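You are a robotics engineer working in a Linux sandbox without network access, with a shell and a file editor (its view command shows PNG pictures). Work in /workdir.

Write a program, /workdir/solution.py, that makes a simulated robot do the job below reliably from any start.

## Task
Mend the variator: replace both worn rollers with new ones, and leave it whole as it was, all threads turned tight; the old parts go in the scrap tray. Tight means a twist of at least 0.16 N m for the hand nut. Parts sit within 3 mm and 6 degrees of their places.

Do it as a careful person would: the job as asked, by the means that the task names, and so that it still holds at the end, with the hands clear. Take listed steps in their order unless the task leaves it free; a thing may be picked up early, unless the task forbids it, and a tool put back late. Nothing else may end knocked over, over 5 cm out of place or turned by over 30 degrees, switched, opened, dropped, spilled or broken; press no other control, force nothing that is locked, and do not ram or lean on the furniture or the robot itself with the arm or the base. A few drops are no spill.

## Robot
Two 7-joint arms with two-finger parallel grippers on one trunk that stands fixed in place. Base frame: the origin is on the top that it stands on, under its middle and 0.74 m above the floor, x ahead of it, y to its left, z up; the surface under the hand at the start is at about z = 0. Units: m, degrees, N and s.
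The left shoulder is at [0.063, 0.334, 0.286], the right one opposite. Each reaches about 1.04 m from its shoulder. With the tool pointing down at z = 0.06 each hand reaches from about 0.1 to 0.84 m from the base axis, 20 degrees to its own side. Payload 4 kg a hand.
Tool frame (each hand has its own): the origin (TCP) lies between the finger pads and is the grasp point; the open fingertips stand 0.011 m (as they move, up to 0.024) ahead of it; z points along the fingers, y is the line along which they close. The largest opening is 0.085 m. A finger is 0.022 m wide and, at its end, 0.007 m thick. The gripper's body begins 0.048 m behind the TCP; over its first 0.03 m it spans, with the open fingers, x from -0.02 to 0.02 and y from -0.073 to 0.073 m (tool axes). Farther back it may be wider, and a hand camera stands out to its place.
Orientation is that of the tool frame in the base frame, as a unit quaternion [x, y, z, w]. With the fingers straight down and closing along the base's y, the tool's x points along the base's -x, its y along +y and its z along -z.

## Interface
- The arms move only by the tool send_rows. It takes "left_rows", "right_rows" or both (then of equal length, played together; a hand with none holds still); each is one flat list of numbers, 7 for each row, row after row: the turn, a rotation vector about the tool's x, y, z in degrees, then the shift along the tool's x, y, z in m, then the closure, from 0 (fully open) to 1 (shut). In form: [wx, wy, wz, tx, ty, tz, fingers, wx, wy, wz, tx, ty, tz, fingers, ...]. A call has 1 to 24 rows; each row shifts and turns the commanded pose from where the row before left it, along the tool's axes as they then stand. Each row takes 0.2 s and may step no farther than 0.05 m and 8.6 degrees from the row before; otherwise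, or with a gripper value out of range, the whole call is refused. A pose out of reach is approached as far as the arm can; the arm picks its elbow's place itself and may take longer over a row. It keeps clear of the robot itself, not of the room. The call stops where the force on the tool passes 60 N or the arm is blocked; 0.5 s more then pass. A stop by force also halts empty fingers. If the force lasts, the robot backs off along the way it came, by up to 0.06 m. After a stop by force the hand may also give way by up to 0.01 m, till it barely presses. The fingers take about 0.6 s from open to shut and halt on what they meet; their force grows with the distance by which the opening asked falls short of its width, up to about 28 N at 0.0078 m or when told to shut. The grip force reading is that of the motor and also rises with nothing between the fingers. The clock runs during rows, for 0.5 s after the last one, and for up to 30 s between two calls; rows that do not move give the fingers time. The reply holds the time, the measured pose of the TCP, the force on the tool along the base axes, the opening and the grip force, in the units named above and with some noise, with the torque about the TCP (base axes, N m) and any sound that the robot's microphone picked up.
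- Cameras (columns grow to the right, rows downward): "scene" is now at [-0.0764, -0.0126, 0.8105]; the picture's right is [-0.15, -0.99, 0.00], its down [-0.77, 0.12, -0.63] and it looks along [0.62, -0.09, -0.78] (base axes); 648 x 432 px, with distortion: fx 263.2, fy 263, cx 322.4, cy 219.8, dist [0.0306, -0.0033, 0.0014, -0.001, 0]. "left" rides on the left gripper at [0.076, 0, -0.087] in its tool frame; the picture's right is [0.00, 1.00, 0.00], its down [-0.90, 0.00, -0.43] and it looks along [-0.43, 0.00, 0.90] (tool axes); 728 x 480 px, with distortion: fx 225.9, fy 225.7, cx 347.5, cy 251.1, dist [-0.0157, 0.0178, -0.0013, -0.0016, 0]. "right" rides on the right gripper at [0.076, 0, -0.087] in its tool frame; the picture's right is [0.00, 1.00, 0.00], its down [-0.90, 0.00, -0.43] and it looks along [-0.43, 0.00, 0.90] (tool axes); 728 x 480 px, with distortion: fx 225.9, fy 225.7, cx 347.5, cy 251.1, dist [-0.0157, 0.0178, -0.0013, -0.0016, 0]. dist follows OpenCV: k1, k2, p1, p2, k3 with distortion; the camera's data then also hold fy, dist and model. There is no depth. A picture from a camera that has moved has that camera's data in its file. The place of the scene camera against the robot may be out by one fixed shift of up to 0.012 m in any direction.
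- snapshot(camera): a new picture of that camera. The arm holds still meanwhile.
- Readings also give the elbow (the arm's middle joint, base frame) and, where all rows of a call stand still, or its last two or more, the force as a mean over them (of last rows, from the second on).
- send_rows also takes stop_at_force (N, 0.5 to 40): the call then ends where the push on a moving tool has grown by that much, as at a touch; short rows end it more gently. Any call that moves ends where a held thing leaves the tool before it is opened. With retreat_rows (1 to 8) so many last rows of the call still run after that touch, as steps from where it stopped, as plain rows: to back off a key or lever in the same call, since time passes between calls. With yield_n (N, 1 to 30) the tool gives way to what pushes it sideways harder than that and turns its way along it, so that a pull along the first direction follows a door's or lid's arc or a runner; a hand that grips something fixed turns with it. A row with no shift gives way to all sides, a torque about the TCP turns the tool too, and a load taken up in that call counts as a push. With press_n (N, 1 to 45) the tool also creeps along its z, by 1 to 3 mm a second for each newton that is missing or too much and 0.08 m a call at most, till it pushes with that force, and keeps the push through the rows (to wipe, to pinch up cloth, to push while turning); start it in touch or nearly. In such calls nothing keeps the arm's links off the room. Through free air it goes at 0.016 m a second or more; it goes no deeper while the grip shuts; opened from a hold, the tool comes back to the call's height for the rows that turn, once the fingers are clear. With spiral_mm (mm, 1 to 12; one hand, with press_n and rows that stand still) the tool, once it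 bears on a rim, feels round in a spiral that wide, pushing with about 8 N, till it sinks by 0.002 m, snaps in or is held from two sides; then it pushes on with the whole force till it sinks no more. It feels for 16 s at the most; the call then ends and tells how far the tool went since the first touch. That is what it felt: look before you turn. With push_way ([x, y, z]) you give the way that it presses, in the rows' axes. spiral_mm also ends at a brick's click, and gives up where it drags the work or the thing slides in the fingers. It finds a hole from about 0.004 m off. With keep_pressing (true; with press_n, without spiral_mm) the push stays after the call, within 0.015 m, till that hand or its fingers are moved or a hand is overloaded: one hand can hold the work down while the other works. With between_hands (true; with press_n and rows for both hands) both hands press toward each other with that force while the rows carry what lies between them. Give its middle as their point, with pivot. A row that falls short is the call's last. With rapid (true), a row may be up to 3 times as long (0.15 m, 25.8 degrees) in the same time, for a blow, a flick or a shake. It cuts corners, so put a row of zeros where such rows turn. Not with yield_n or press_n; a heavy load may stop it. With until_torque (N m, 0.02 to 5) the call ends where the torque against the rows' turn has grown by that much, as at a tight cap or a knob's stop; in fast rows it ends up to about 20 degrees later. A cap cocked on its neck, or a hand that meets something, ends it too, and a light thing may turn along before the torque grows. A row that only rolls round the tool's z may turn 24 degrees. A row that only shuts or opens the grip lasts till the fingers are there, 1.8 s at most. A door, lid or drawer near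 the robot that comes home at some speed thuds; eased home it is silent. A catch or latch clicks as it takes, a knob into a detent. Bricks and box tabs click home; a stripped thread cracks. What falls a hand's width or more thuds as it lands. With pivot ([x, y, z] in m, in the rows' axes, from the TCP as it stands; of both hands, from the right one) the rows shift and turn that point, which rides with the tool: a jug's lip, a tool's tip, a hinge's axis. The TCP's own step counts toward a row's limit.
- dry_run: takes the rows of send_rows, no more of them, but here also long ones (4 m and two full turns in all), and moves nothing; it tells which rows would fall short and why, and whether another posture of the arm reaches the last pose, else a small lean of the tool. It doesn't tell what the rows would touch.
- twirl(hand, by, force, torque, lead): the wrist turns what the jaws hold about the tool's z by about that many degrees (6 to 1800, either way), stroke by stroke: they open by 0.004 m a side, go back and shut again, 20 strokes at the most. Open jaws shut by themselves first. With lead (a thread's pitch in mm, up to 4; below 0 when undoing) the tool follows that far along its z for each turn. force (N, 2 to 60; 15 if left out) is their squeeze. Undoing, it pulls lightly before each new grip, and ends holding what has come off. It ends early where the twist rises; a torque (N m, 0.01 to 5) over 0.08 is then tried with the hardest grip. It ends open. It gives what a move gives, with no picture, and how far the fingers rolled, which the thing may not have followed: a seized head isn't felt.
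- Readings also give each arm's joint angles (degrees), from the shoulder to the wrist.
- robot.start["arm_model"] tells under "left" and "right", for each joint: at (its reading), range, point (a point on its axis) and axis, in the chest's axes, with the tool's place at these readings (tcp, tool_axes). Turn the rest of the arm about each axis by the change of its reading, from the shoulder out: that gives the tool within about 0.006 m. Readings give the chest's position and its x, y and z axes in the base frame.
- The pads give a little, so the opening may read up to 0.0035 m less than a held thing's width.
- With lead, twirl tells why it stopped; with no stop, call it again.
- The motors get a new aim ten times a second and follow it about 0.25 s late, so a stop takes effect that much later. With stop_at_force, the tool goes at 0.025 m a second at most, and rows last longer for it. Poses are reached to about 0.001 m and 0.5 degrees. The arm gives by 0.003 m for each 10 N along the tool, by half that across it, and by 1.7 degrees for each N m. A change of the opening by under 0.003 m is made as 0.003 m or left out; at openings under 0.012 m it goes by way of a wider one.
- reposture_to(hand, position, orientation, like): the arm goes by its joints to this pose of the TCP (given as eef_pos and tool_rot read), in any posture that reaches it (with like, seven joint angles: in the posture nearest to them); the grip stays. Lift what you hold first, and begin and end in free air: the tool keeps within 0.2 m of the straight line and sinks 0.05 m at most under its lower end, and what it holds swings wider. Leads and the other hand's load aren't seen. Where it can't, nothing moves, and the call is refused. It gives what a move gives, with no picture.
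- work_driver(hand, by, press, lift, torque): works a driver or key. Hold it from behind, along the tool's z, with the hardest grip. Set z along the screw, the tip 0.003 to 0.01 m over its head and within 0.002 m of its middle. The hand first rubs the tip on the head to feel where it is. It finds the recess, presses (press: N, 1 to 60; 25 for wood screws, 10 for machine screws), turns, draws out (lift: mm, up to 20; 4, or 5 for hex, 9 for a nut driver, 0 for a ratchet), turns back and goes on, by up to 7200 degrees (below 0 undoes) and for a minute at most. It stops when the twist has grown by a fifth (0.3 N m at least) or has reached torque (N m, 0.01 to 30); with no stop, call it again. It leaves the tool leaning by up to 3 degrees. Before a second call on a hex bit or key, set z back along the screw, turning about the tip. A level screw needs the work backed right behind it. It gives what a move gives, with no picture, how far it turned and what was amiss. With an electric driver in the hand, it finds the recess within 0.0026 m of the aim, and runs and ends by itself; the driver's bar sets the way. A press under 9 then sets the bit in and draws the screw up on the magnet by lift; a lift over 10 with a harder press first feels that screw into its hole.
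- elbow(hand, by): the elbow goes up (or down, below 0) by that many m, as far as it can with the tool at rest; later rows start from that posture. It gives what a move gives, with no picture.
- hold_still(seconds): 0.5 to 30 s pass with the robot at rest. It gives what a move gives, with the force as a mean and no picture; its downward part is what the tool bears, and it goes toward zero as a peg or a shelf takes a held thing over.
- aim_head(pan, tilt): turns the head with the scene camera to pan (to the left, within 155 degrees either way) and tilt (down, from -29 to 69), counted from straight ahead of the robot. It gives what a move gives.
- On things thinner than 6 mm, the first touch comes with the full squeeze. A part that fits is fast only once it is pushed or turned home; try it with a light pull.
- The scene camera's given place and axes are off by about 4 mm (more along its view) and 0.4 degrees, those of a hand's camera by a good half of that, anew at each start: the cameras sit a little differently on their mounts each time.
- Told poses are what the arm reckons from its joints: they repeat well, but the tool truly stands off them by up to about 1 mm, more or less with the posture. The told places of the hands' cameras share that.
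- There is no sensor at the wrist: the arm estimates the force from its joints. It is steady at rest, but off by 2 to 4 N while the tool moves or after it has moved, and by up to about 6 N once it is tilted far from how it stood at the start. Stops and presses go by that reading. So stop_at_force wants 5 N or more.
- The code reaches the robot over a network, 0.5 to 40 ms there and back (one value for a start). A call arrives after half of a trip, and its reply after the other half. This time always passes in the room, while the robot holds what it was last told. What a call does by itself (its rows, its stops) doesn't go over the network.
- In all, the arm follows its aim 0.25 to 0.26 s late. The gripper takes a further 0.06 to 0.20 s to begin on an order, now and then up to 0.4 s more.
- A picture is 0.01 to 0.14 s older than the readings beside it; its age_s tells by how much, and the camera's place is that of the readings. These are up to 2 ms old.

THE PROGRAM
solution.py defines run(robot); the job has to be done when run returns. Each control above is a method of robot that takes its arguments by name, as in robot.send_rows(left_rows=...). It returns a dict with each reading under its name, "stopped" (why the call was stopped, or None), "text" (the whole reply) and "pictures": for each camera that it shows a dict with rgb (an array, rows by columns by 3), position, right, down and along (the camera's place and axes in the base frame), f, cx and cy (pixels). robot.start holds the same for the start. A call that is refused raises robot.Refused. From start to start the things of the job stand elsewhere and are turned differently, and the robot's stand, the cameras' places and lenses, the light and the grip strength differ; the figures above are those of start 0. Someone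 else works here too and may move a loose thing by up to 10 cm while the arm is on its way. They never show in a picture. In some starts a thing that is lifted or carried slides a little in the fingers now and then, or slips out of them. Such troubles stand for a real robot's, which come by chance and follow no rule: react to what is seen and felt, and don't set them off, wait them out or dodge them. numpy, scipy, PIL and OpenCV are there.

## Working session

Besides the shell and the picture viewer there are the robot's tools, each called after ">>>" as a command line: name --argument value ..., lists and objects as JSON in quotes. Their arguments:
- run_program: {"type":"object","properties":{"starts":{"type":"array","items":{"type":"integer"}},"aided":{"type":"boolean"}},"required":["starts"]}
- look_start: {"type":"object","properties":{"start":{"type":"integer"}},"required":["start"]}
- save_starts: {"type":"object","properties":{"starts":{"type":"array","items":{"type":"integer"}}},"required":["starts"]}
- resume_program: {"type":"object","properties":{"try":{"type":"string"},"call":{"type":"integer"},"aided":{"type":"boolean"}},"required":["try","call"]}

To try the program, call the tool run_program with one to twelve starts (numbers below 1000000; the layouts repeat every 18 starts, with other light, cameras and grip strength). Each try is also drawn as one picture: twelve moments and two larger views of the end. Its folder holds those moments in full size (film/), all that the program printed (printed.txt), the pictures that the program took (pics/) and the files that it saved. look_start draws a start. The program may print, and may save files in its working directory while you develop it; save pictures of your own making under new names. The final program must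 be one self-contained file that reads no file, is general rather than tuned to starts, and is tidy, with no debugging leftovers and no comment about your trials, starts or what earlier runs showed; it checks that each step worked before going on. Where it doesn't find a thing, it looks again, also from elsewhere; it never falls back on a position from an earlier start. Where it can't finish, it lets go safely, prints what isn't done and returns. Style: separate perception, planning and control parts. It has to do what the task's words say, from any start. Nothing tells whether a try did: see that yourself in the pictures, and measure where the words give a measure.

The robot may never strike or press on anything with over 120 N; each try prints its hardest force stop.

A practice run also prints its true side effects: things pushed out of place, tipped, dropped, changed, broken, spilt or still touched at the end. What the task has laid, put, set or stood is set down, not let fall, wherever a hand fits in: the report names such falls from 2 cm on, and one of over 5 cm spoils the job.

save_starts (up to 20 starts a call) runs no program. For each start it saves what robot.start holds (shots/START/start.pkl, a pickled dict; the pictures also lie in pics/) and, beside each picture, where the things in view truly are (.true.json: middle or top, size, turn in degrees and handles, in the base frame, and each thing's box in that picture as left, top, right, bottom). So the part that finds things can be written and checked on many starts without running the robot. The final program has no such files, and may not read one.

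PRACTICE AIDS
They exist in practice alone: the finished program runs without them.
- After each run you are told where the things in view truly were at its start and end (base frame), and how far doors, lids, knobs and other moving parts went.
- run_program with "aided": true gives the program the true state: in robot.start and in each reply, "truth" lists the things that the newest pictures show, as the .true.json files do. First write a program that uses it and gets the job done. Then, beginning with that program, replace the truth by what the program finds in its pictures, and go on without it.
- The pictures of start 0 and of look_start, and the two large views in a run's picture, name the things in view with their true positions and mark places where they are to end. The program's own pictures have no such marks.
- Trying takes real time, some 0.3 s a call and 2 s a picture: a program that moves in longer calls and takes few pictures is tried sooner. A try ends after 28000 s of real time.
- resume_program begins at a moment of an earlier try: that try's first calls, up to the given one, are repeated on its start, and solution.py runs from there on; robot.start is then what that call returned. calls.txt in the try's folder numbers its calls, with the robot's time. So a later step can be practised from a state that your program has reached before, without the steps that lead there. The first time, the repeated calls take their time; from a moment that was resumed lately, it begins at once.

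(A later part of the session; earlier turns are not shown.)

>>> run_program --starts '[23,27,28,29,30,31,32,33,34,35,36,37]' --aided true

```text
start 23: the program ran to its end; ended at 430 s after 234 calls; force stops 0; side effects: none; picture: runs/019_start23/film.png
truly, at the start (base frame, m): fan pulley middle [0.47, -0.23, 0.053], turned 0.0 degrees; sliding pulley middle [0.47, -0.23, 0.089], turned 0.0 degrees; variator roller middle [0.586, -0.158, 0.02], turned -70.0 degrees; variator roller middle [0.665, -0.305, 0.02], turned 44.0 degrees; dust cover middle [0.47, -0.23, 0.116], turned 0.0 degrees; clamp washer middle [0.47, -0.23, 0.14], turned 0.0 degrees; hand nut middle [0.47, -0.23, 0.152], turned 0.0 degrees; scrap top [0.74, -0.08, 0.013], turned 0.0 degrees; variator leaflet middle [0.538, 0.154, 0.133], turned -1.0 degrees; variator stand middle [0.47, -0.23, 0.082], turned 0.0 degrees
truly, at the end (base frame, m): fan pulley middle [0.47, -0.229, 0.053], turned 0.0 degrees; sliding pulley middle [0.471, -0.229, 0.089], turned -2.0 degrees; variator roller middle [0.491, -0.197, 0.094], turned 58.0 degrees; variator roller middle [0.45, -0.261, 0.094], turned 57.0 degrees; dust cover middle [0.47, -0.229, 0.116], turned 3.0 degrees; clamp washer middle [0.47, -0.229, 0.14], turned 0.0 degrees; hand nut middle [0.47, -0.229, 0.152], turned 75.0 degrees; worn roller middle [0.708, -0.079, 0.025], turned 1.0 degrees; worn roller middle [0.74, -0.079, 0.024], turned -180.0 degrees; scrap top [0.74, -0.08, 0.013], turned 0.0 degrees; scrap tray middle [0.74, -0.08, 0.024], turned 0.0 degrees; variator leaflet middle [0.538, 0.154, 0.133], turned -1.0 degrees; variator board middle [0.47, -0.155, 0.011], turned 0.0 degrees; variator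 stand middle [0.47, -0.229, 0.082], turned 0.0 degrees
The variator is mended.

start 27: the program ran to its end; ended at 422 s after 234 calls; force stops 0; side effects: none; picture: runs/019_start27/film.png
truly, at the start (base frame, m): fan pulley middle [0.52, -0.23, 0.053], turned 0.0 degrees; sliding pulley middle [0.52, -0.23, 0.089], turned 0.0 degrees; variator roller middle [0.719, -0.249, 0.02], turned 180.0 degrees; variator roller middle [0.714, -0.302, 0.02], turned 110.0 degrees; dust cover middle [0.52, -0.23, 0.116], turned 0.0 degrees; clamp washer middle [0.52, -0.23, 0.14], turned 0.0 degrees; hand nut middle [0.52, -0.23, 0.152], turned 0.0 degrees; scrap top [0.79, -0.08, 0.013], turned 0.0 degrees; variator leaflet middle [0.576, 0.137, 0.133], turned 4.0 degrees; variator board middle [0.52, -0.155, 0.011], turned 0.0 degrees; variator stand middle [0.52, -0.23, 0.082], turned 0.0 degrees
truly, at the end (base frame, m): fan pulley middle [0.519, -0.23, 0.053], turned 1.0 degrees; sliding pulley middle [0.519, -0.23, 0.089], turned 1.0 degrees; variator roller middle [0.538, -0.196, 0.094], turned -119.0 degrees; variator roller middle [0.5, -0.264, 0.093], turned 61.0 degrees; dust cover middle [0.519, -0.23, 0.116], turned -1.0 degrees; clamp washer middle [0.519, -0.23, 0.14], turned 2.0 degrees; hand nut middle [0.519, -0.23, 0.152], turned 78.0 degrees; worn roller middle [0.801, -0.08, 0.025], turned 0.0 degrees; worn roller middle [0.765, -0.081, 0.024], turned 180.0 degrees; scrap top [0.79, -0.08, 0.013], turned 0.0 degrees; scrap tray middle [0.79, -0.08, 0.024], turned 0.0 degrees; variator stand middle [0.519, -0.23, 0.082], turned 0.0 degrees; variator board middle [0.519, -0.155, 0.011], turned 0.0 degrees; variator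 leaflet middle [0.576, 0.137, 0.133], turned 4.0 degrees
Trying again: the washer slipped out of the fingers.
The variator is mended.

start 28: the program ran to its end; ended at 457 s after 255 calls; force stops 0; side effects: none; picture: runs/019_start28/film.png
truly, at the start (base frame, m): fan pulley middle [0.52, -0.23, 0.053], turned 0.0 degrees; sliding pulley middle [0.52, -0.23, 0.089], turned 0.0 degrees; variator roller middle [0.685, -0.175, 0.02], turned -143.0 degrees; dust cover middle [0.52, -0.23, 0.116], turned 0.0 degrees; clamp washer middle [0.52, -0.23, 0.14], turned 0.0 degrees; hand nut middle [0.52, -0.23, 0.152], turned 0.0 degrees; scrap top [0.79, -0.08, 0.013], turned 0.0 degrees; variator stand middle [0.52, -0.23, 0.082], turned 0.0 degrees; variator leaflet middle [0.514, 0.163, 0.133], turned 12.0 degrees; variator board middle [0.52, -0.155, 0.011], turned 0.0 degrees
truly, at the end (base frame, m): fan pulley middle [0.519, -0.229, 0.053], turned 0.0 degrees; sliding pulley middle [0.519, -0.229, 0.089], turned 1.0 degrees; variator roller middle [0.5, -0.262, 0.094], turned -119.0 degrees; dust cover middle [0.519, -0.229, 0.116], turned 0.0 degrees; clamp washer middle [0.519, -0.229, 0.14], turned 0.0 degrees; hand nut middle [0.519, -0.229, 0.152], turned 71.0 degrees; worn roller middle [0.815, -0.08, 0.025], turned 0.0 degrees; worn roller middle [0.775, -0.078, 0.025], turned -180.0 degrees; scrap top [0.79, -0.08, 0.013], turned 0.0 degrees; scrap tray middle [0.79, -0.08, 0.024], turned 0.0 degrees; variator stand middle [0.519, -0.229, 0.082], turned 0.0 degrees; variator board middle [0.52, -0.155, 0.011], turned 0.0 degrees; variator leaflet middle [0.514, 0.163, 0.133], turned 12.0 degrees
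Trying again: the hand nut slipped out of the fingers.
The variator is mended.

start 29: the program ran to its end; ended at 472 s after 253 calls; force stops 0; side effects: none; picture: runs/019_start29/film.png
truly, at the start (base frame, m): fan pulley middle [0.52, -0.23, 0.053], turned 0.0 degrees; sliding pulley middle [0.52, -0.23, 0.089], turned 0.0 degrees; variator roller middle [0.633, -0.354, 0.009], turned 0.0 degrees; variator roller middle [0.726, -0.316, 0.02], turned 42.0 degrees; dust cover middle [0.52, -0.23, 0.116], turned 0.0 degrees; clamp washer middle [0.52, -0.23, 0.14], turned 0.0 degrees; hand nut middle [0.52, -0.23, 0.152], turned 0.0 degrees; scrap top [0.79, -0.08, 0.013], turned 0.0 degrees; variator leaflet middle [0.518, 0.148, 0.133], turned 0.0 degrees
truly, at the end (base frame, m): fan pulley middle [0.521, -0.229, 0.053], turned 0.0 degrees; sliding pulley middle [0.521, -0.229, 0.089], turned -4.0 degrees; variator roller middle [0.542, -0.198, 0.093], turned 58.0 degrees; dust cover middle [0.521, -0.229, 0.116], turned 0.0 degrees; clamp washer middle [0.521, -0.229, 0.14], turned -1.0 degrees; hand nut middle [0.521, -0.229, 0.152], turned 78.0 degrees; worn roller middle [0.81, -0.08, 0.025], turned -1.0 degrees; worn roller middle [0.783, -0.079, 0.025], turned -180.0 degrees; scrap top [0.793, -0.08, 0.013], turned 0.0 degrees; scrap tray middle [0.793, -0.08, 0.024], turned 0.0 degrees; variator stand middle [0.521, -0.229, 0.082], turned 0.0 degrees; variator board middle [0.52, -0.155, 0.011], turned 0.0 degrees; variator leaflet middle [0.518, 0.148, 0.133], turned 0.0 degrees
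The variator is mended.

start 30: the program ran to its end; ended at 461 s after 258 calls; force stops 0; side effects: none; picture: runs/019_start30/film.png
truly, at the start (base frame, m): fan pulley middle [0.52, -0.23, 0.053], turned 0.0 degrees; sliding pulley middle [0.52, -0.23, 0.089], turned 0.0 degrees; variator roller middle [0.676, -0.138, 0.021], turned -62.0 degrees; variator roller middle [0.631, -0.346, 0.009], turned -169.0 degrees; dust cover middle [0.52, -0.23, 0.116], turned 0.0 degrees; clamp washer middle [0.52, -0.23, 0.14], turned 0.0 degrees; hand nut middle [0.52, -0.23, 0.152], turned 0.0 degrees; scrap top [0.79, -0.08, 0.013], turned 0.0 degrees; variator stand middle [0.52, -0.23, 0.082], turned 0.0 degrees; variator board middle [0.52, -0.155, 0.011], turned 0.0 degrees
truly, at the end (base frame, m): fan pulley middle [0.52, -0.231, 0.053], turned 0.0 degrees; sliding pulley middle [0.52, -0.231, 0.089], turned -1.0 degrees; variator roller middle [0.539, -0.199, 0.094], turned 59.0 degrees; dust cover middle [0.52, -0.23, 0.116], turned 3.0 degrees; clamp washer middle [0.52, -0.23, 0.14], turned 0.0 degrees; hand nut middle [0.52, -0.231, 0.152], turned 74.0 degrees; worn roller middle [0.777, -0.082, 0.025], turned 0.0 degrees; worn roller middle [0.811, -0.1, 0.025], turned -180.0 degrees; scrap top [0.79, -0.081, 0.013], turned 0.0 degrees; variator leaflet middle [0.586, 0.151, 0.133], turned 2.0 degrees; scrap tray middle [0.79, -0.081, 0.024], turned 0.0 degrees; variator board middle [0.52, -0.156, 0.011], turned 0.0 degrees; variator stand middle [0.52, -0.231, 0.082], turned 0.0 degrees
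Trying again: the worn roller slipped out of the fingers.
The variator is mended.

start 31: the program ran to its end; ended at 417 s after 213 calls; force stops 0; side effects: none; picture: runs/019_start31/film.png
truly, at the start (base frame, m): fan pulley middle [0.47, -0.23, 0.053], turned 0.0 degrees; sliding pulley middle [0.47, -0.23, 0.089], turned 0.0 degrees; variator roller middle [0.595, -0.308, 0.02], turned -159.0 degrees; variator roller middle [0.358, -0.154, 0.02], turned 132.0 degrees; dust cover middle [0.47, -0.23, 0.116], turned 0.0 degrees; clamp washer middle [0.47, -0.23, 0.14], turned 0.0 degrees; hand nut middle [0.47, -0.23, 0.152], turned 0.0 degrees; scrap top [0.74, -0.08, 0.013], turned 0.0 degrees; variator leaflet middle [0.487, 0.147, 0.133], turned 4.0 degrees
truly, at the end (base frame, m): fan pulley middle [0.47, -0.231, 0.053], turned 1.0 degrees; sliding pulley middle [0.47, -0.232, 0.089], turned 2.0 degrees; variator roller middle [0.452, -0.265, 0.094], turned -118.0 degrees; variator roller middle [0.488, -0.198, 0.094], turned -118.0 degrees; dust cover middle [0.47, -0.231, 0.116], turned 0.0 degrees; clamp washer middle [0.47, -0.231, 0.14], turned -1.0 degrees; hand nut middle [0.47, -0.231, 0.152], turned 80.0 degrees; worn roller middle [0.722, -0.1, 0.025], turned 1.0 degrees; worn roller middle [0.766, -0.082, 0.024], turned -178.0 degrees; scrap top [0.74, -0.081, 0.013], turned 0.0 degrees; scrap tray middle [0.74, -0.081, 0.024], turned 0.0 degrees; variator leaflet middle [0.487, 0.147, 0.133], turned 4.0 degrees; variator board middle [0.47, -0.156, 0.011], turned 0.0 degrees; variator stand middle [0.47, -0.231, 0.082], turned 0.0 degrees
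The variator is mended.

start 32: the program ran to its end; ended at 437 s after 244 calls; force stops 0; side effects: none; picture: runs/019_start32/film.png
truly, at the start (base frame, m): fan pulley middle [0.52, -0.23, 0.053], turned 0.0 degrees; sliding pulley middle [0.52, -0.23, 0.089], turned 0.0 degrees; variator roller middle [0.709, -0.26, 0.02], turned 4.0 degrees; variator roller middle [0.721, -0.16, 0.02], turned -106.0 degrees; dust cover middle [0.52, -0.23, 0.116], turned 0.0 degrees; clamp washer middle [0.52, -0.23, 0.14], turned 0.0 degrees; hand nut middle [0.52, -0.23, 0.152], turned 0.0 degrees; scrap top [0.79, -0.08, 0.013], turned 0.0 degrees; variator leaflet middle [0.544, 0.139, 0.133], turned 1.0 degrees; variator board middle [0.52, -0.155, 0.011], turned 0.0 degrees
truly, at the end (base frame, m): fan pulley middle [0.52, -0.23, 0.053], turned 0.0 degrees; sliding pulley middle [0.521, -0.229, 0.089], turned -2.0 degrees; variator roller middle [0.541, -0.197, 0.094], turned 58.0 degrees; variator roller middle [0.501, -0.262, 0.093], turned -122.0 degrees; dust cover middle [0.52, -0.23, 0.116], turned 0.0 degrees; clamp washer middle [0.52, -0.229, 0.14], turned 0.0 degrees; hand nut middle [0.52, -0.23, 0.152], turned 78.0 degrees; worn roller middle [0.817, -0.079, 0.025], turned 0.0 degrees; worn roller middle [0.781, -0.08, 0.025], turned 180.0 degrees; scrap top [0.79, -0.08, 0.013], turned 0.0 degrees; variator leaflet middle [0.544, 0.139, 0.133], turned 1.0 degrees; scrap tray middle [0.79, -0.08, 0.024], turned 0.0 degrees; variator board middle [0.52, -0.155, 0.011], turned 0.0 degrees; variator stand middle [0.52, -0.23, 0.082], turned 0.0 degrees
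The variator is mended.

start 33: the program ran to its end; ended at 440 s after 235 calls; force stops 0; side effects: none; picture: runs/019_start33/film.png
truly, at the start (base frame, m): fan pulley middle [0.52, -0.23, 0.053], turned 0.0 degrees; sliding pulley middle [0.52, -0.23, 0.089], turned 0.0 degrees; variator roller middle [0.721, -0.29, 0.02], turned -97.0 degrees; variator roller middle [0.718, -0.226, 0.02], turned -180.0 degrees; dust cover middle [0.52, -0.23, 0.116], turned 0.0 degrees; clamp washer middle [0.52, -0.23, 0.14], turned 0.0 degrees; hand nut middle [0.52, -0.23, 0.152], turned 0.0 degrees; scrap top [0.79, -0.08, 0.013], turned 0.0 degrees; variator leaflet middle [0.516, 0.131, 0.133], turned -1.0 degrees; variator board middle [0.52, -0.155, 0.011], turned 0.0 degrees; variator stand middle [0.52, -0.23, 0.082], turned 0.0 degrees
truly, at the end (base frame, m): fan pulley middle [0.521, -0.229, 0.053], turned -1.0 degrees; sliding pulley middle [0.521, -0.229, 0.089], turned -3.0 degrees; variator roller middle [0.5, -0.261, 0.094], turned -123.0 degrees; dust cover middle [0.52, -0.229, 0.116], turned 0.0 degrees; clamp washer middle [0.52, -0.229, 0.14], turned 1.0 degrees; hand nut middle [0.52, -0.229, 0.152], turned 75.0 degrees; worn roller middle [0.812, -0.078, 0.025], turned 0.0 degrees; worn roller middle [0.779, -0.078, 0.024], turned 180.0 degrees; scrap top [0.79, -0.079, 0.013], turned 0.0 degrees; scrap tray middle [0.79, -0.079, 0.024], turned 0.0 degrees; variator stand middle [0.52, -0.229, 0.082], turned 0.0 degrees; variator board middle [0.52, -0.154, 0.011], turned 0.0 degrees; variator leaflet middle [0.516, 0.131, 0.133], turned -1.0 degrees
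The variator is mended.

start 34: the program ran to its end; ended at 422 s after 223 calls; force stops 0; side effects: none; picture: runs/019_start34/film.png
truly, at the start (base frame, m): fan pulley middle [0.52, -0.23, 0.053], turned 0.0 degrees; sliding pulley middle [0.52, -0.23, 0.089], turned 0.0 degrees; variator roller middle [0.65, -0.139, 0.02], turned -60.0 degrees; variator roller middle [0.671, -0.236, 0.02], turned -92.0 degrees; dust cover middle [0.52, -0.23, 0.116], turned 0.0 degrees; clamp washer middle [0.52, -0.23, 0.14], turned 0.0 degrees; hand nut middle [0.52, -0.23, 0.152], turned 0.0 degrees; scrap top [0.79, -0.08, 0.013], turned 0.0 degrees; variator leaflet middle [0.589, 0.163, 0.133], turned 10.0 degrees; variator board middle [0.52, -0.155, 0.011], turned 0.0 degrees; variator stand middle [0.52, -0.23, 0.082], turned 0.0 degrees
truly, at the end (base frame, m): fan pulley middle [0.521, -0.231, 0.053], turned 0.0 degrees; sliding pulley middle [0.522, -0.231, 0.089], turned -3.0 degrees; variator roller middle [0.542, -0.2, 0.093], turned 57.0 degrees; variator roller middle [0.501, -0.262, 0.094], turned -123.0 degrees; dust cover middle [0.521, -0.23, 0.116], turned -1.0 degrees; clamp washer middle [0.521, -0.23, 0.14], turned -7.0 degrees; hand nut middle [0.521, -0.23, 0.152], turned 78.0 degrees; worn roller middle [0.813, -0.099, 0.025], turned 0.0 degrees; worn roller middle [0.777, -0.081, 0.025], turned 180.0 degrees; scrap top [0.791, -0.08, 0.013], turned 0.0 degrees; variator leaflet middle [0.589, 0.163, 0.133], turned 10.0 degrees; scrap tray middle [0.791, -0.08, 0.024], turned 0.0 degrees; variator board middle [0.521, -0.155, 0.011], turned 0.0 degrees; variator stand middle [0.521, -0.23, 0.082], turned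 0.0 degrees
Trying again: the ramp plate slipped out of the fingers.
The variator is mended.

start 35: the program ran to its end; ended at 431 s after 229 calls; force stops 0; side effects: none; picture: runs/019_start35/film.png
truly, at the start (base frame, m): fan pulley middle [0.52, -0.23, 0.053], turned 0.0 degrees; sliding pulley middle [0.52, -0.23, 0.089], turned 0.0 degrees; variator roller middle [0.679, -0.307, 0.02], turned -95.0 degrees; variator roller middle [0.704, -0.23, 0.02], turned -99.0 degrees; dust cover middle [0.52, -0.23, 0.116], turned 0.0 degrees; clamp washer middle [0.52, -0.23, 0.14], turned 0.0 degrees; hand nut middle [0.52, -0.23, 0.152], turned 0.0 degrees; scrap top [0.79, -0.08, 0.013], turned 0.0 degrees; variator leaflet middle [0.497, 0.158, 0.133], turned 10.0 degrees
truly, at the end (base frame, m): fan pulley middle [0.519, -0.229, 0.053], turned 0.0 degrees; sliding pulley middle [0.519, -0.229, 0.089], turned -2.0 degrees; variator roller middle [0.539, -0.196, 0.094], turned -121.0 degrees; variator roller middle [0.499, -0.26, 0.093], turned -121.0 degrees; dust cover middle [0.52, -0.229, 0.116], turned 0.0 degrees; clamp washer middle [0.52, -0.229, 0.14], turned 176.0 degrees; hand nut middle [0.52, -0.229, 0.152], turned 76.0 degrees; worn roller middle [0.801, -0.078, 0.024], turned 0.0 degrees; worn roller middle [0.775, -0.079, 0.024], turned -180.0 degrees; scrap top [0.79, -0.079, 0.013], turned 0.0 degrees; scrap tray middle [0.79, -0.079, 0.024], turned 0.0 degrees; variator leaflet middle [0.497, 0.158, 0.133], turned 10.0 degrees; variator board middle [0.52, -0.154, 0.011], turned 0.0 degrees; variator stand middle [0.52, -0.229, 0.082], turned 0.0 degrees
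Trying again: the washer slipped out of the fingers.
The variator is mended.

start 36: the program ran to its end; ended at 436 s after 239 calls; force stops 0; side effects: none; picture: runs/019_start36/film.png
truly, at the start (base frame, m): fan pulley middle [0.52, -0.23, 0.053], turned 0.0 degrees; sliding pulley middle [0.52, -0.23, 0.089], turned 0.0 degrees; variator roller middle [0.691, -0.253, 0.02], turned 44.0 degrees; variator roller middle [0.614, -0.189, 0.02], turned -89.0 degrees; dust cover middle [0.52, -0.23, 0.116], turned 0.0 degrees; clamp washer middle [0.52, -0.23, 0.14], turned 0.0 degrees; hand nut middle [0.52, -0.23, 0.152], turned 0.0 degrees; scrap top [0.79, -0.08, 0.013], turned 0.0 degrees; variator leaflet middle [0.563, 0.157, 0.133], turned -9.0 degrees
truly, at the end (base frame, m): fan pulley middle [0.521, -0.229, 0.053], turned -1.0 degrees; sliding pulley middle [0.521, -0.229, 0.089], turned -1.0 degrees; variator roller middle [0.502, -0.261, 0.093], turned 59.0 degrees; dust cover middle [0.521, -0.229, 0.116], turned 0.0 degrees; clamp washer middle [0.521, -0.229, 0.14], turned 0.0 degrees; hand nut middle [0.521, -0.229, 0.152], turned 77.0 degrees; worn roller middle [0.807, -0.078, 0.025], turned 1.0 degrees; worn roller middle [0.78, -0.078, 0.024], turned 180.0 degrees; scrap top [0.79, -0.08, 0.013], turned 0.0 degrees; variator leaflet middle [0.563, 0.157, 0.133], turned -9.0 degrees; scrap tray middle [0.79, -0.08, 0.024], turned 0.0 degrees; variator board middle [0.52, -0.155, 0.011], turned 0.0 degrees; variator stand middle [0.521, -0.229, 0.082], turned 0.0 degrees
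The variator is mended.

start 37: the program ran to its end; ended at 468 s after 245 calls; force stops 0; side effects: none; picture: runs/019_start37/film.png
truly, at the start (base frame, m): fan pulley middle [0.52, -0.23, 0.053], turned 0.0 degrees; sliding pulley middle [0.52, -0.23, 0.089], turned 0.0 degrees; variator roller middle [0.444, -0.349, 0.009], turned -33.0 degrees; variator roller middle [0.698, -0.306, 0.021], turned -115.0 degrees; dust cover middle [0.52, -0.23, 0.116], turned 0.0 degrees; clamp washer middle [0.52, -0.23, 0.14], turned 0.0 degrees; hand nut middle [0.52, -0.23, 0.152], turned 0.0 degrees; scrap top [0.79, -0.08, 0.013], turned 0.0 degrees; variator leaflet middle [0.607, 0.155, 0.133], turned 1.0 degrees; variator board middle [0.52, -0.155, 0.011], turned 0.0 degrees
truly, at the end (base frame, m): fan pulley middle [0.519, -0.229, 0.053], turned -1.0 degrees; sliding pulley middle [0.519, -0.229, 0.089], turned -1.0 degrees; variator roller middle [0.499, -0.262, 0.094], turned -121.0 degrees; variator roller middle [0.54, -0.196, 0.094], turned -121.0 degrees; dust cover middle [0.519, -0.229, 0.116], turned 0.0 degrees; clamp washer middle [0.519, -0.229, 0.14], turned 0.0 degrees; hand nut middle [0.519, -0.229, 0.152], turned 73.0 degrees; worn roller middle [0.813, -0.097, 0.025], turned 1.0 degrees; worn roller middle [0.777, -0.079, 0.025], turned 180.0 degrees; scrap top [0.79, -0.079, 0.013], turned 0.0 degrees; scrap tray middle [0.79, -0.079, 0.024], turned 0.0 degrees; variator stand middle [0.519, -0.229, 0.082], turned 0.0 degrees; variator board middle [0.52, -0.154, 0.011], turned 0.0 degrees; variator leaflet middle [0.607, 0.155, 0.133], turned 1.0 degrees
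The variator is mended.
```

```bash
cd /workdir; cp -r src dev/src_019; for s in 27 28 30 34 35; do echo "## $s"; grep -B6 -A32 "left the tool" runs/019_start$s/log.txt | grep -v "^      T " | sed -E 's/ sp-?[0-9.]+//g; s/ Tz.*j[-0-9,]*//' | cut -c1-190 | grep -E "left the tool|search|pick|!!!|===|lay |channels|heard"; done
```

```text
## 27
46 122.1 send 4  [519.0, -229.3, 190.8] y-90.2 g9.7 F[-0.3, -0.6, -1.2]  stopped in row 4 (right hand): the held thing left the tool; the comma
!!! Trying again: the washer slipped out of the fingers.
    lay washer T<[671.4, -140.7, 32.6] y-90.0 l0.0>
=== step 3 take the dust cover off (after call 58)
    lay dust cover T<[371.4, -123.3, 63.2] y-90.0 l-0.1>
## 28
    lay hand nut T<[628.8, -91.3, 33.5] y-90.0 l0.2>
37 110.7 send 17  [628.5, -90.6, 143.5] y-89.8 g0.0 F[-1.3, -1.7, -1.3]  stopped in row 14 (right hand): the held thing left the tool; the comm heard: thud
!!! Trying again: the hand nut slipped out of the fingers.
    search hand nut [<[626.6, -89.2, 9.0] ax[0.0, 0.0]>]
    pick hand nut <[626.6, -89.2, 9.0] ax[0.0, 0.0]> -> <[627.3, -89.7, 9.0] ax[-0.0, -0.0]> G(T<[626.6, -89.2, 33.5] y-90.0 l0.0> cost=0)
    lay hand nut T<[628.8, -91.6, 32.9] y-90.0 l-0.0>
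=== step 2 take the washer off (after call 50)
    lay washer T<[268.8, -55.3, 32.6] y-90.0 l0.2>
## 30
    channels [519.9, -231.5] 0 30 [n w n n w n] []
78 170.5 send 19  [664.2, -144.1, 155.0] y-180.2 g0.0 F[-1.2, 0.0, -0.4]  stopped in row 12 (right hand): the held thing left the tool; the comm heard: thud
!!! Trying again: the worn roller slipped out of the fingers.
    channels [520.1, -231.8] 0.25 30.25 [n None n n w n] []
    lay worn roller T<[805.6, -99.6, 48.5] y-180.1 l15.0>
## 34
66 159.4 send 7  [521.7, -231.7, 189.9] y-89.8 g0.0 F[-0.7, -0.2, -0.6]  stopped in row 6 (right hand): the held thing left the tool; the comma
!!! Trying again: the ramp plate slipped out of the fingers.
    lay ramp plate T<[512.7, -81.2, 45.2] y-90.0 l0.0>
=== step 5 put the worn rollers in the scrap tray (after call 78)
    channels [522.4, -231.1] -0.25 29.75 [n w n n w n] []
## 35
    lay washer T<[673.9, -147.4, 32.5] y-90.0 l-0.3>
46 124.4 send 11  [675.1, -147.6, 165.3] y-90.0 g0.0 F[-0.6, -0.4, 1.0]  stopped in row 8 (right hand): the held thing left the tool; the comma
!!! Trying again: the washer slipped out of the fingers.
    search washer [<[697.8, -149.0, 9.0] ax[0.0, -0.0]>]
    pick washer <[697.8, -149.0, 9.0] ax[0.0, -0.0]> -> <[697.5, -146.9, 8.9] ax[-0.0, -0.0]> G(T<[697.8, -149.0, 32.6] y-90.0 l0.0> cost=0)
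    lay washer T<[673.9, -147.6, 32.2] y-90.0 l-0.1>
=== step 3 take the dust cover off (after call 63)
```

View /workdir/runs/019_start30/film.png

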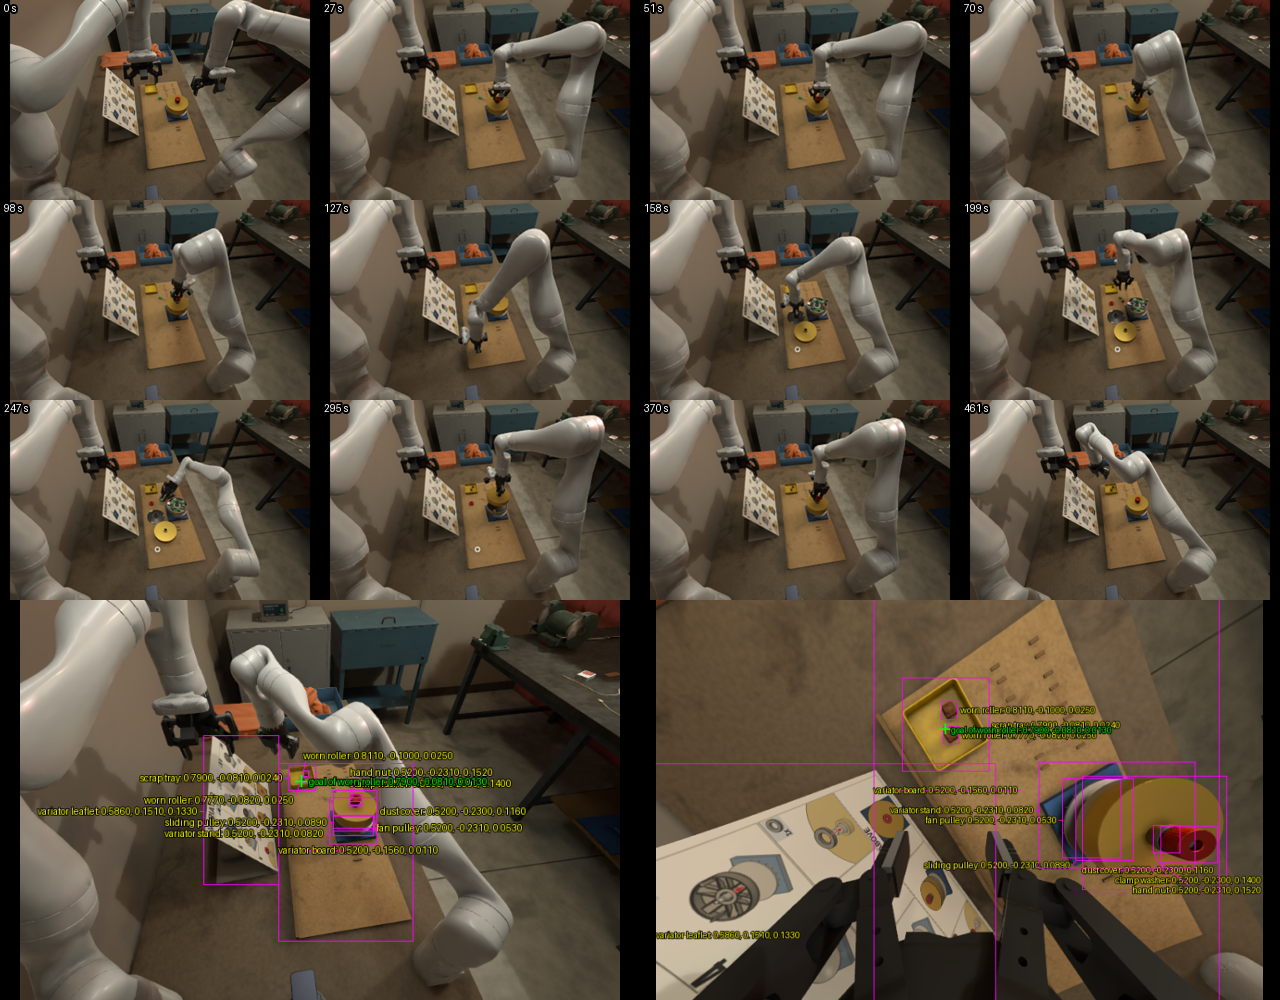

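```bash
cd /workdir; for d in runs/019_*; do echo "## $d"; grep -E "^    (pick|search|tighten|relay)|^!!!|heard|out of reach|stopped in row.*blocked" $d/log.txt | sed -E 's/ sp-?[0-9.]+//g; s/ Tz.*j[-0-9,]*//' | grep -v -E "cost=[0-9]\)" | cut -c1-200; done
```

```text
## runs/019_start23
    pick new roller <[585.9, -156.5, 20.4] ax[-53.7, -20.0]> -> <[586.9, -156.9, 20.4] ax[-52.5, -22.9]> G(T<[584.1, -151.6, 41.4] y-249.6 l14.0> cost=17)
    tighten [0.0291 0.0147 0.0437] [-0.06842 0.008893 0.06319]
    tighten [-0.0109 0.03389 -0.01173] [-0.1114 0.03367 -0.04871]
    tighten [0.5411 0.4602 0.2605] [0.1602 0.09322 0.1035]
!!! The variator is mended.
## runs/019_start27
!!! Trying again: the washer slipped out of the fingers.
    tighten [0.1101 0.1047 0.1131] [0.1491 -0.07096 0.02662]
    tighten [0.4373 0.3672 0.6408] [0.05971 -0.01388 0.1709]
!!! The variator is mended.
## runs/019_start28
37 110.7 send 17  [628.5, -90.6, 143.5] y-89.8 g0.0 F[-1.3, -1.7, -1.3]  stopped in row 14 (right hand): the held thing left the tool; the comm heard: thud
!!! Trying again: the hand nut slipped out of the fingers.
    search hand nut [<[626.6, -89.2, 9.0] ax[0.0, 0.0]>]
    tighten [0.003149 -0.01641 0.07302] [0.02403 -0.02051 -0.05426]
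    tighten [0.0149 0.009686 9.279e-05] [-0.01824 -0.07799 0.0761]
    tighten [0.08877 -0.07197 -0.01854] [0.0114 0.06373 -0.01173]
    tighten [0.332 0.5054 0.3664] [0.04078 0.05636 -0.111]
!!! The variator is mended.
## runs/019_start29
    pick new roller <[634.0, -353.8, 9.1] ax[0.0, 0.1]> -> <[633.7, -353.0, 9.0] ax[-0.1, 0.1]> G(T<[638.6, -345.7, 27.3] y-120.0 l-27.0> cost=100)
    tighten [0.1056 0.04082 -0.00812] [0.01336 0.0287 0.01396]
    tighten [-0.004158 -0.01373 -0.02346] [0.001574 0.01383 -0.0236]
    tighten [0.1213 0.1749 0.2805] [0.03104 0.1273 0.04733]
    tighten [0.3856 0.2082 0.6164] [-0.01974 0.01101 0.04605]
!!! The variator is mended.
## runs/019_start30
78 170.5 send 19  [664.2, -144.1, 155.0] y-180.2 g0.0 F[-1.2, 0.0, -0.4]  stopped in row 12 (right hand): the held thing left the tool; the comm heard: thud
!!! Trying again: the worn roller slipped out of the fingers.
    search worn roller [<[637.1, -154.0, 20.0] ax[-2.7, 57.2]>]
    pick new roller <[630.0, -344.4, 9.1] ax[-0.0, -0.0]> -> <[631.0, -347.2, 9.0] ax[0.2, -0.0]> G(T<[634.6, -336.4, 27.3] y-119.8 l-27.0> cost=100)
    tighten [-0.08015 0.005702 -0.003149] [0.04352 -0.08401 -0.02767]
    tighten [0.03402 -0.004404 0.06998] [-0.08156 0.135 -0.03624]
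    tighten [0.7146 0.4827 0.6251] [0.1901 0.2576 0.2028]
!!! The variator is mended.
## runs/019_start31
    tighten [0.7556 0.5336 0.5373] [0.2082 0.181 0.173]
!!! The variator is mended.
## runs/019_start32
    tighten [0.09197 0.000637 0.06264] [0.03883 -0.003462 0.08553]
    tighten [0.01412 0.02293 0.03831] [0.08343 0.06448 -0.08384]
    tighten [0.1385 0.06626 0.03403] [0.04439 0.01079 0.131]
    tighten [0.2644 0.2952 0.4548] [-0.08656 -0.07991 0.01108]
!!! The variator is mended.
## runs/019_start33
    tighten [0.02731 0.003082 0.00287] [-0.1185 0.03339 0.01444]
    tighten [-0.06353 -0.03344 0.05943] [-0.09059 -0.007522 -0.07294]
    tighten [0.3047 0.3731 0.6144] [0.1507 0.153 0.121]
!!! The variator is mended.
## runs/019_start34
!!! Trying again: the ramp plate slipped out of the fingers.
    tighten [0.5426 0.7774 0.7745] [0.1252 0.1304 0.2657]
!!! The variator is mended.
## runs/019_start35
!!! Trying again: the washer slipped out of the fingers.
    search washer [<[697.8, -149.0, 9.0] ax[0.0, -0.0]>]
    tighten [0.4407 0.7851 0.6215] [0.2031 0.1407 0.1612]
!!! The variator is mended.
## runs/019_start36
    pick new roller <[614.0, -186.6, 20.3] ax[57.3, 1.4]> -> <[613.9, -187.4, 20.3] ax[57.3, 0.4]> G(T<[616.2, -186.6, 38.6] y-178.6 l-7.0> cost=110)
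    tighten [0.1438 0.09915 0.08279] [0.1502 0.05158 -0.03593]
    tighten [0.6657 0.5203 0.717] [0.1296 0.1012 0.07853]
!!! The variator is mended.
## runs/019_start37
    pick new roller <[442.6, -347.1, 9.0] ax[0.2, 0.3]> -> <[442.3, -347.8, 8.9] ax[-0.1, 0.0]> G(T<[450.6, -351.9, 27.2] y-210.8 l-27.0> cost=104)
    tighten [0.1317 0.1794 0.0891] [-0.03097 -0.1094 0.0432]
    tighten [0.09767 0.07872 0.04082] [0.07206 0.05484 0.09071]
    tighten [0.4897 0.6016 0.3058] [0.08219 0.03545 0.1612]
!!! The variator is mended.
```

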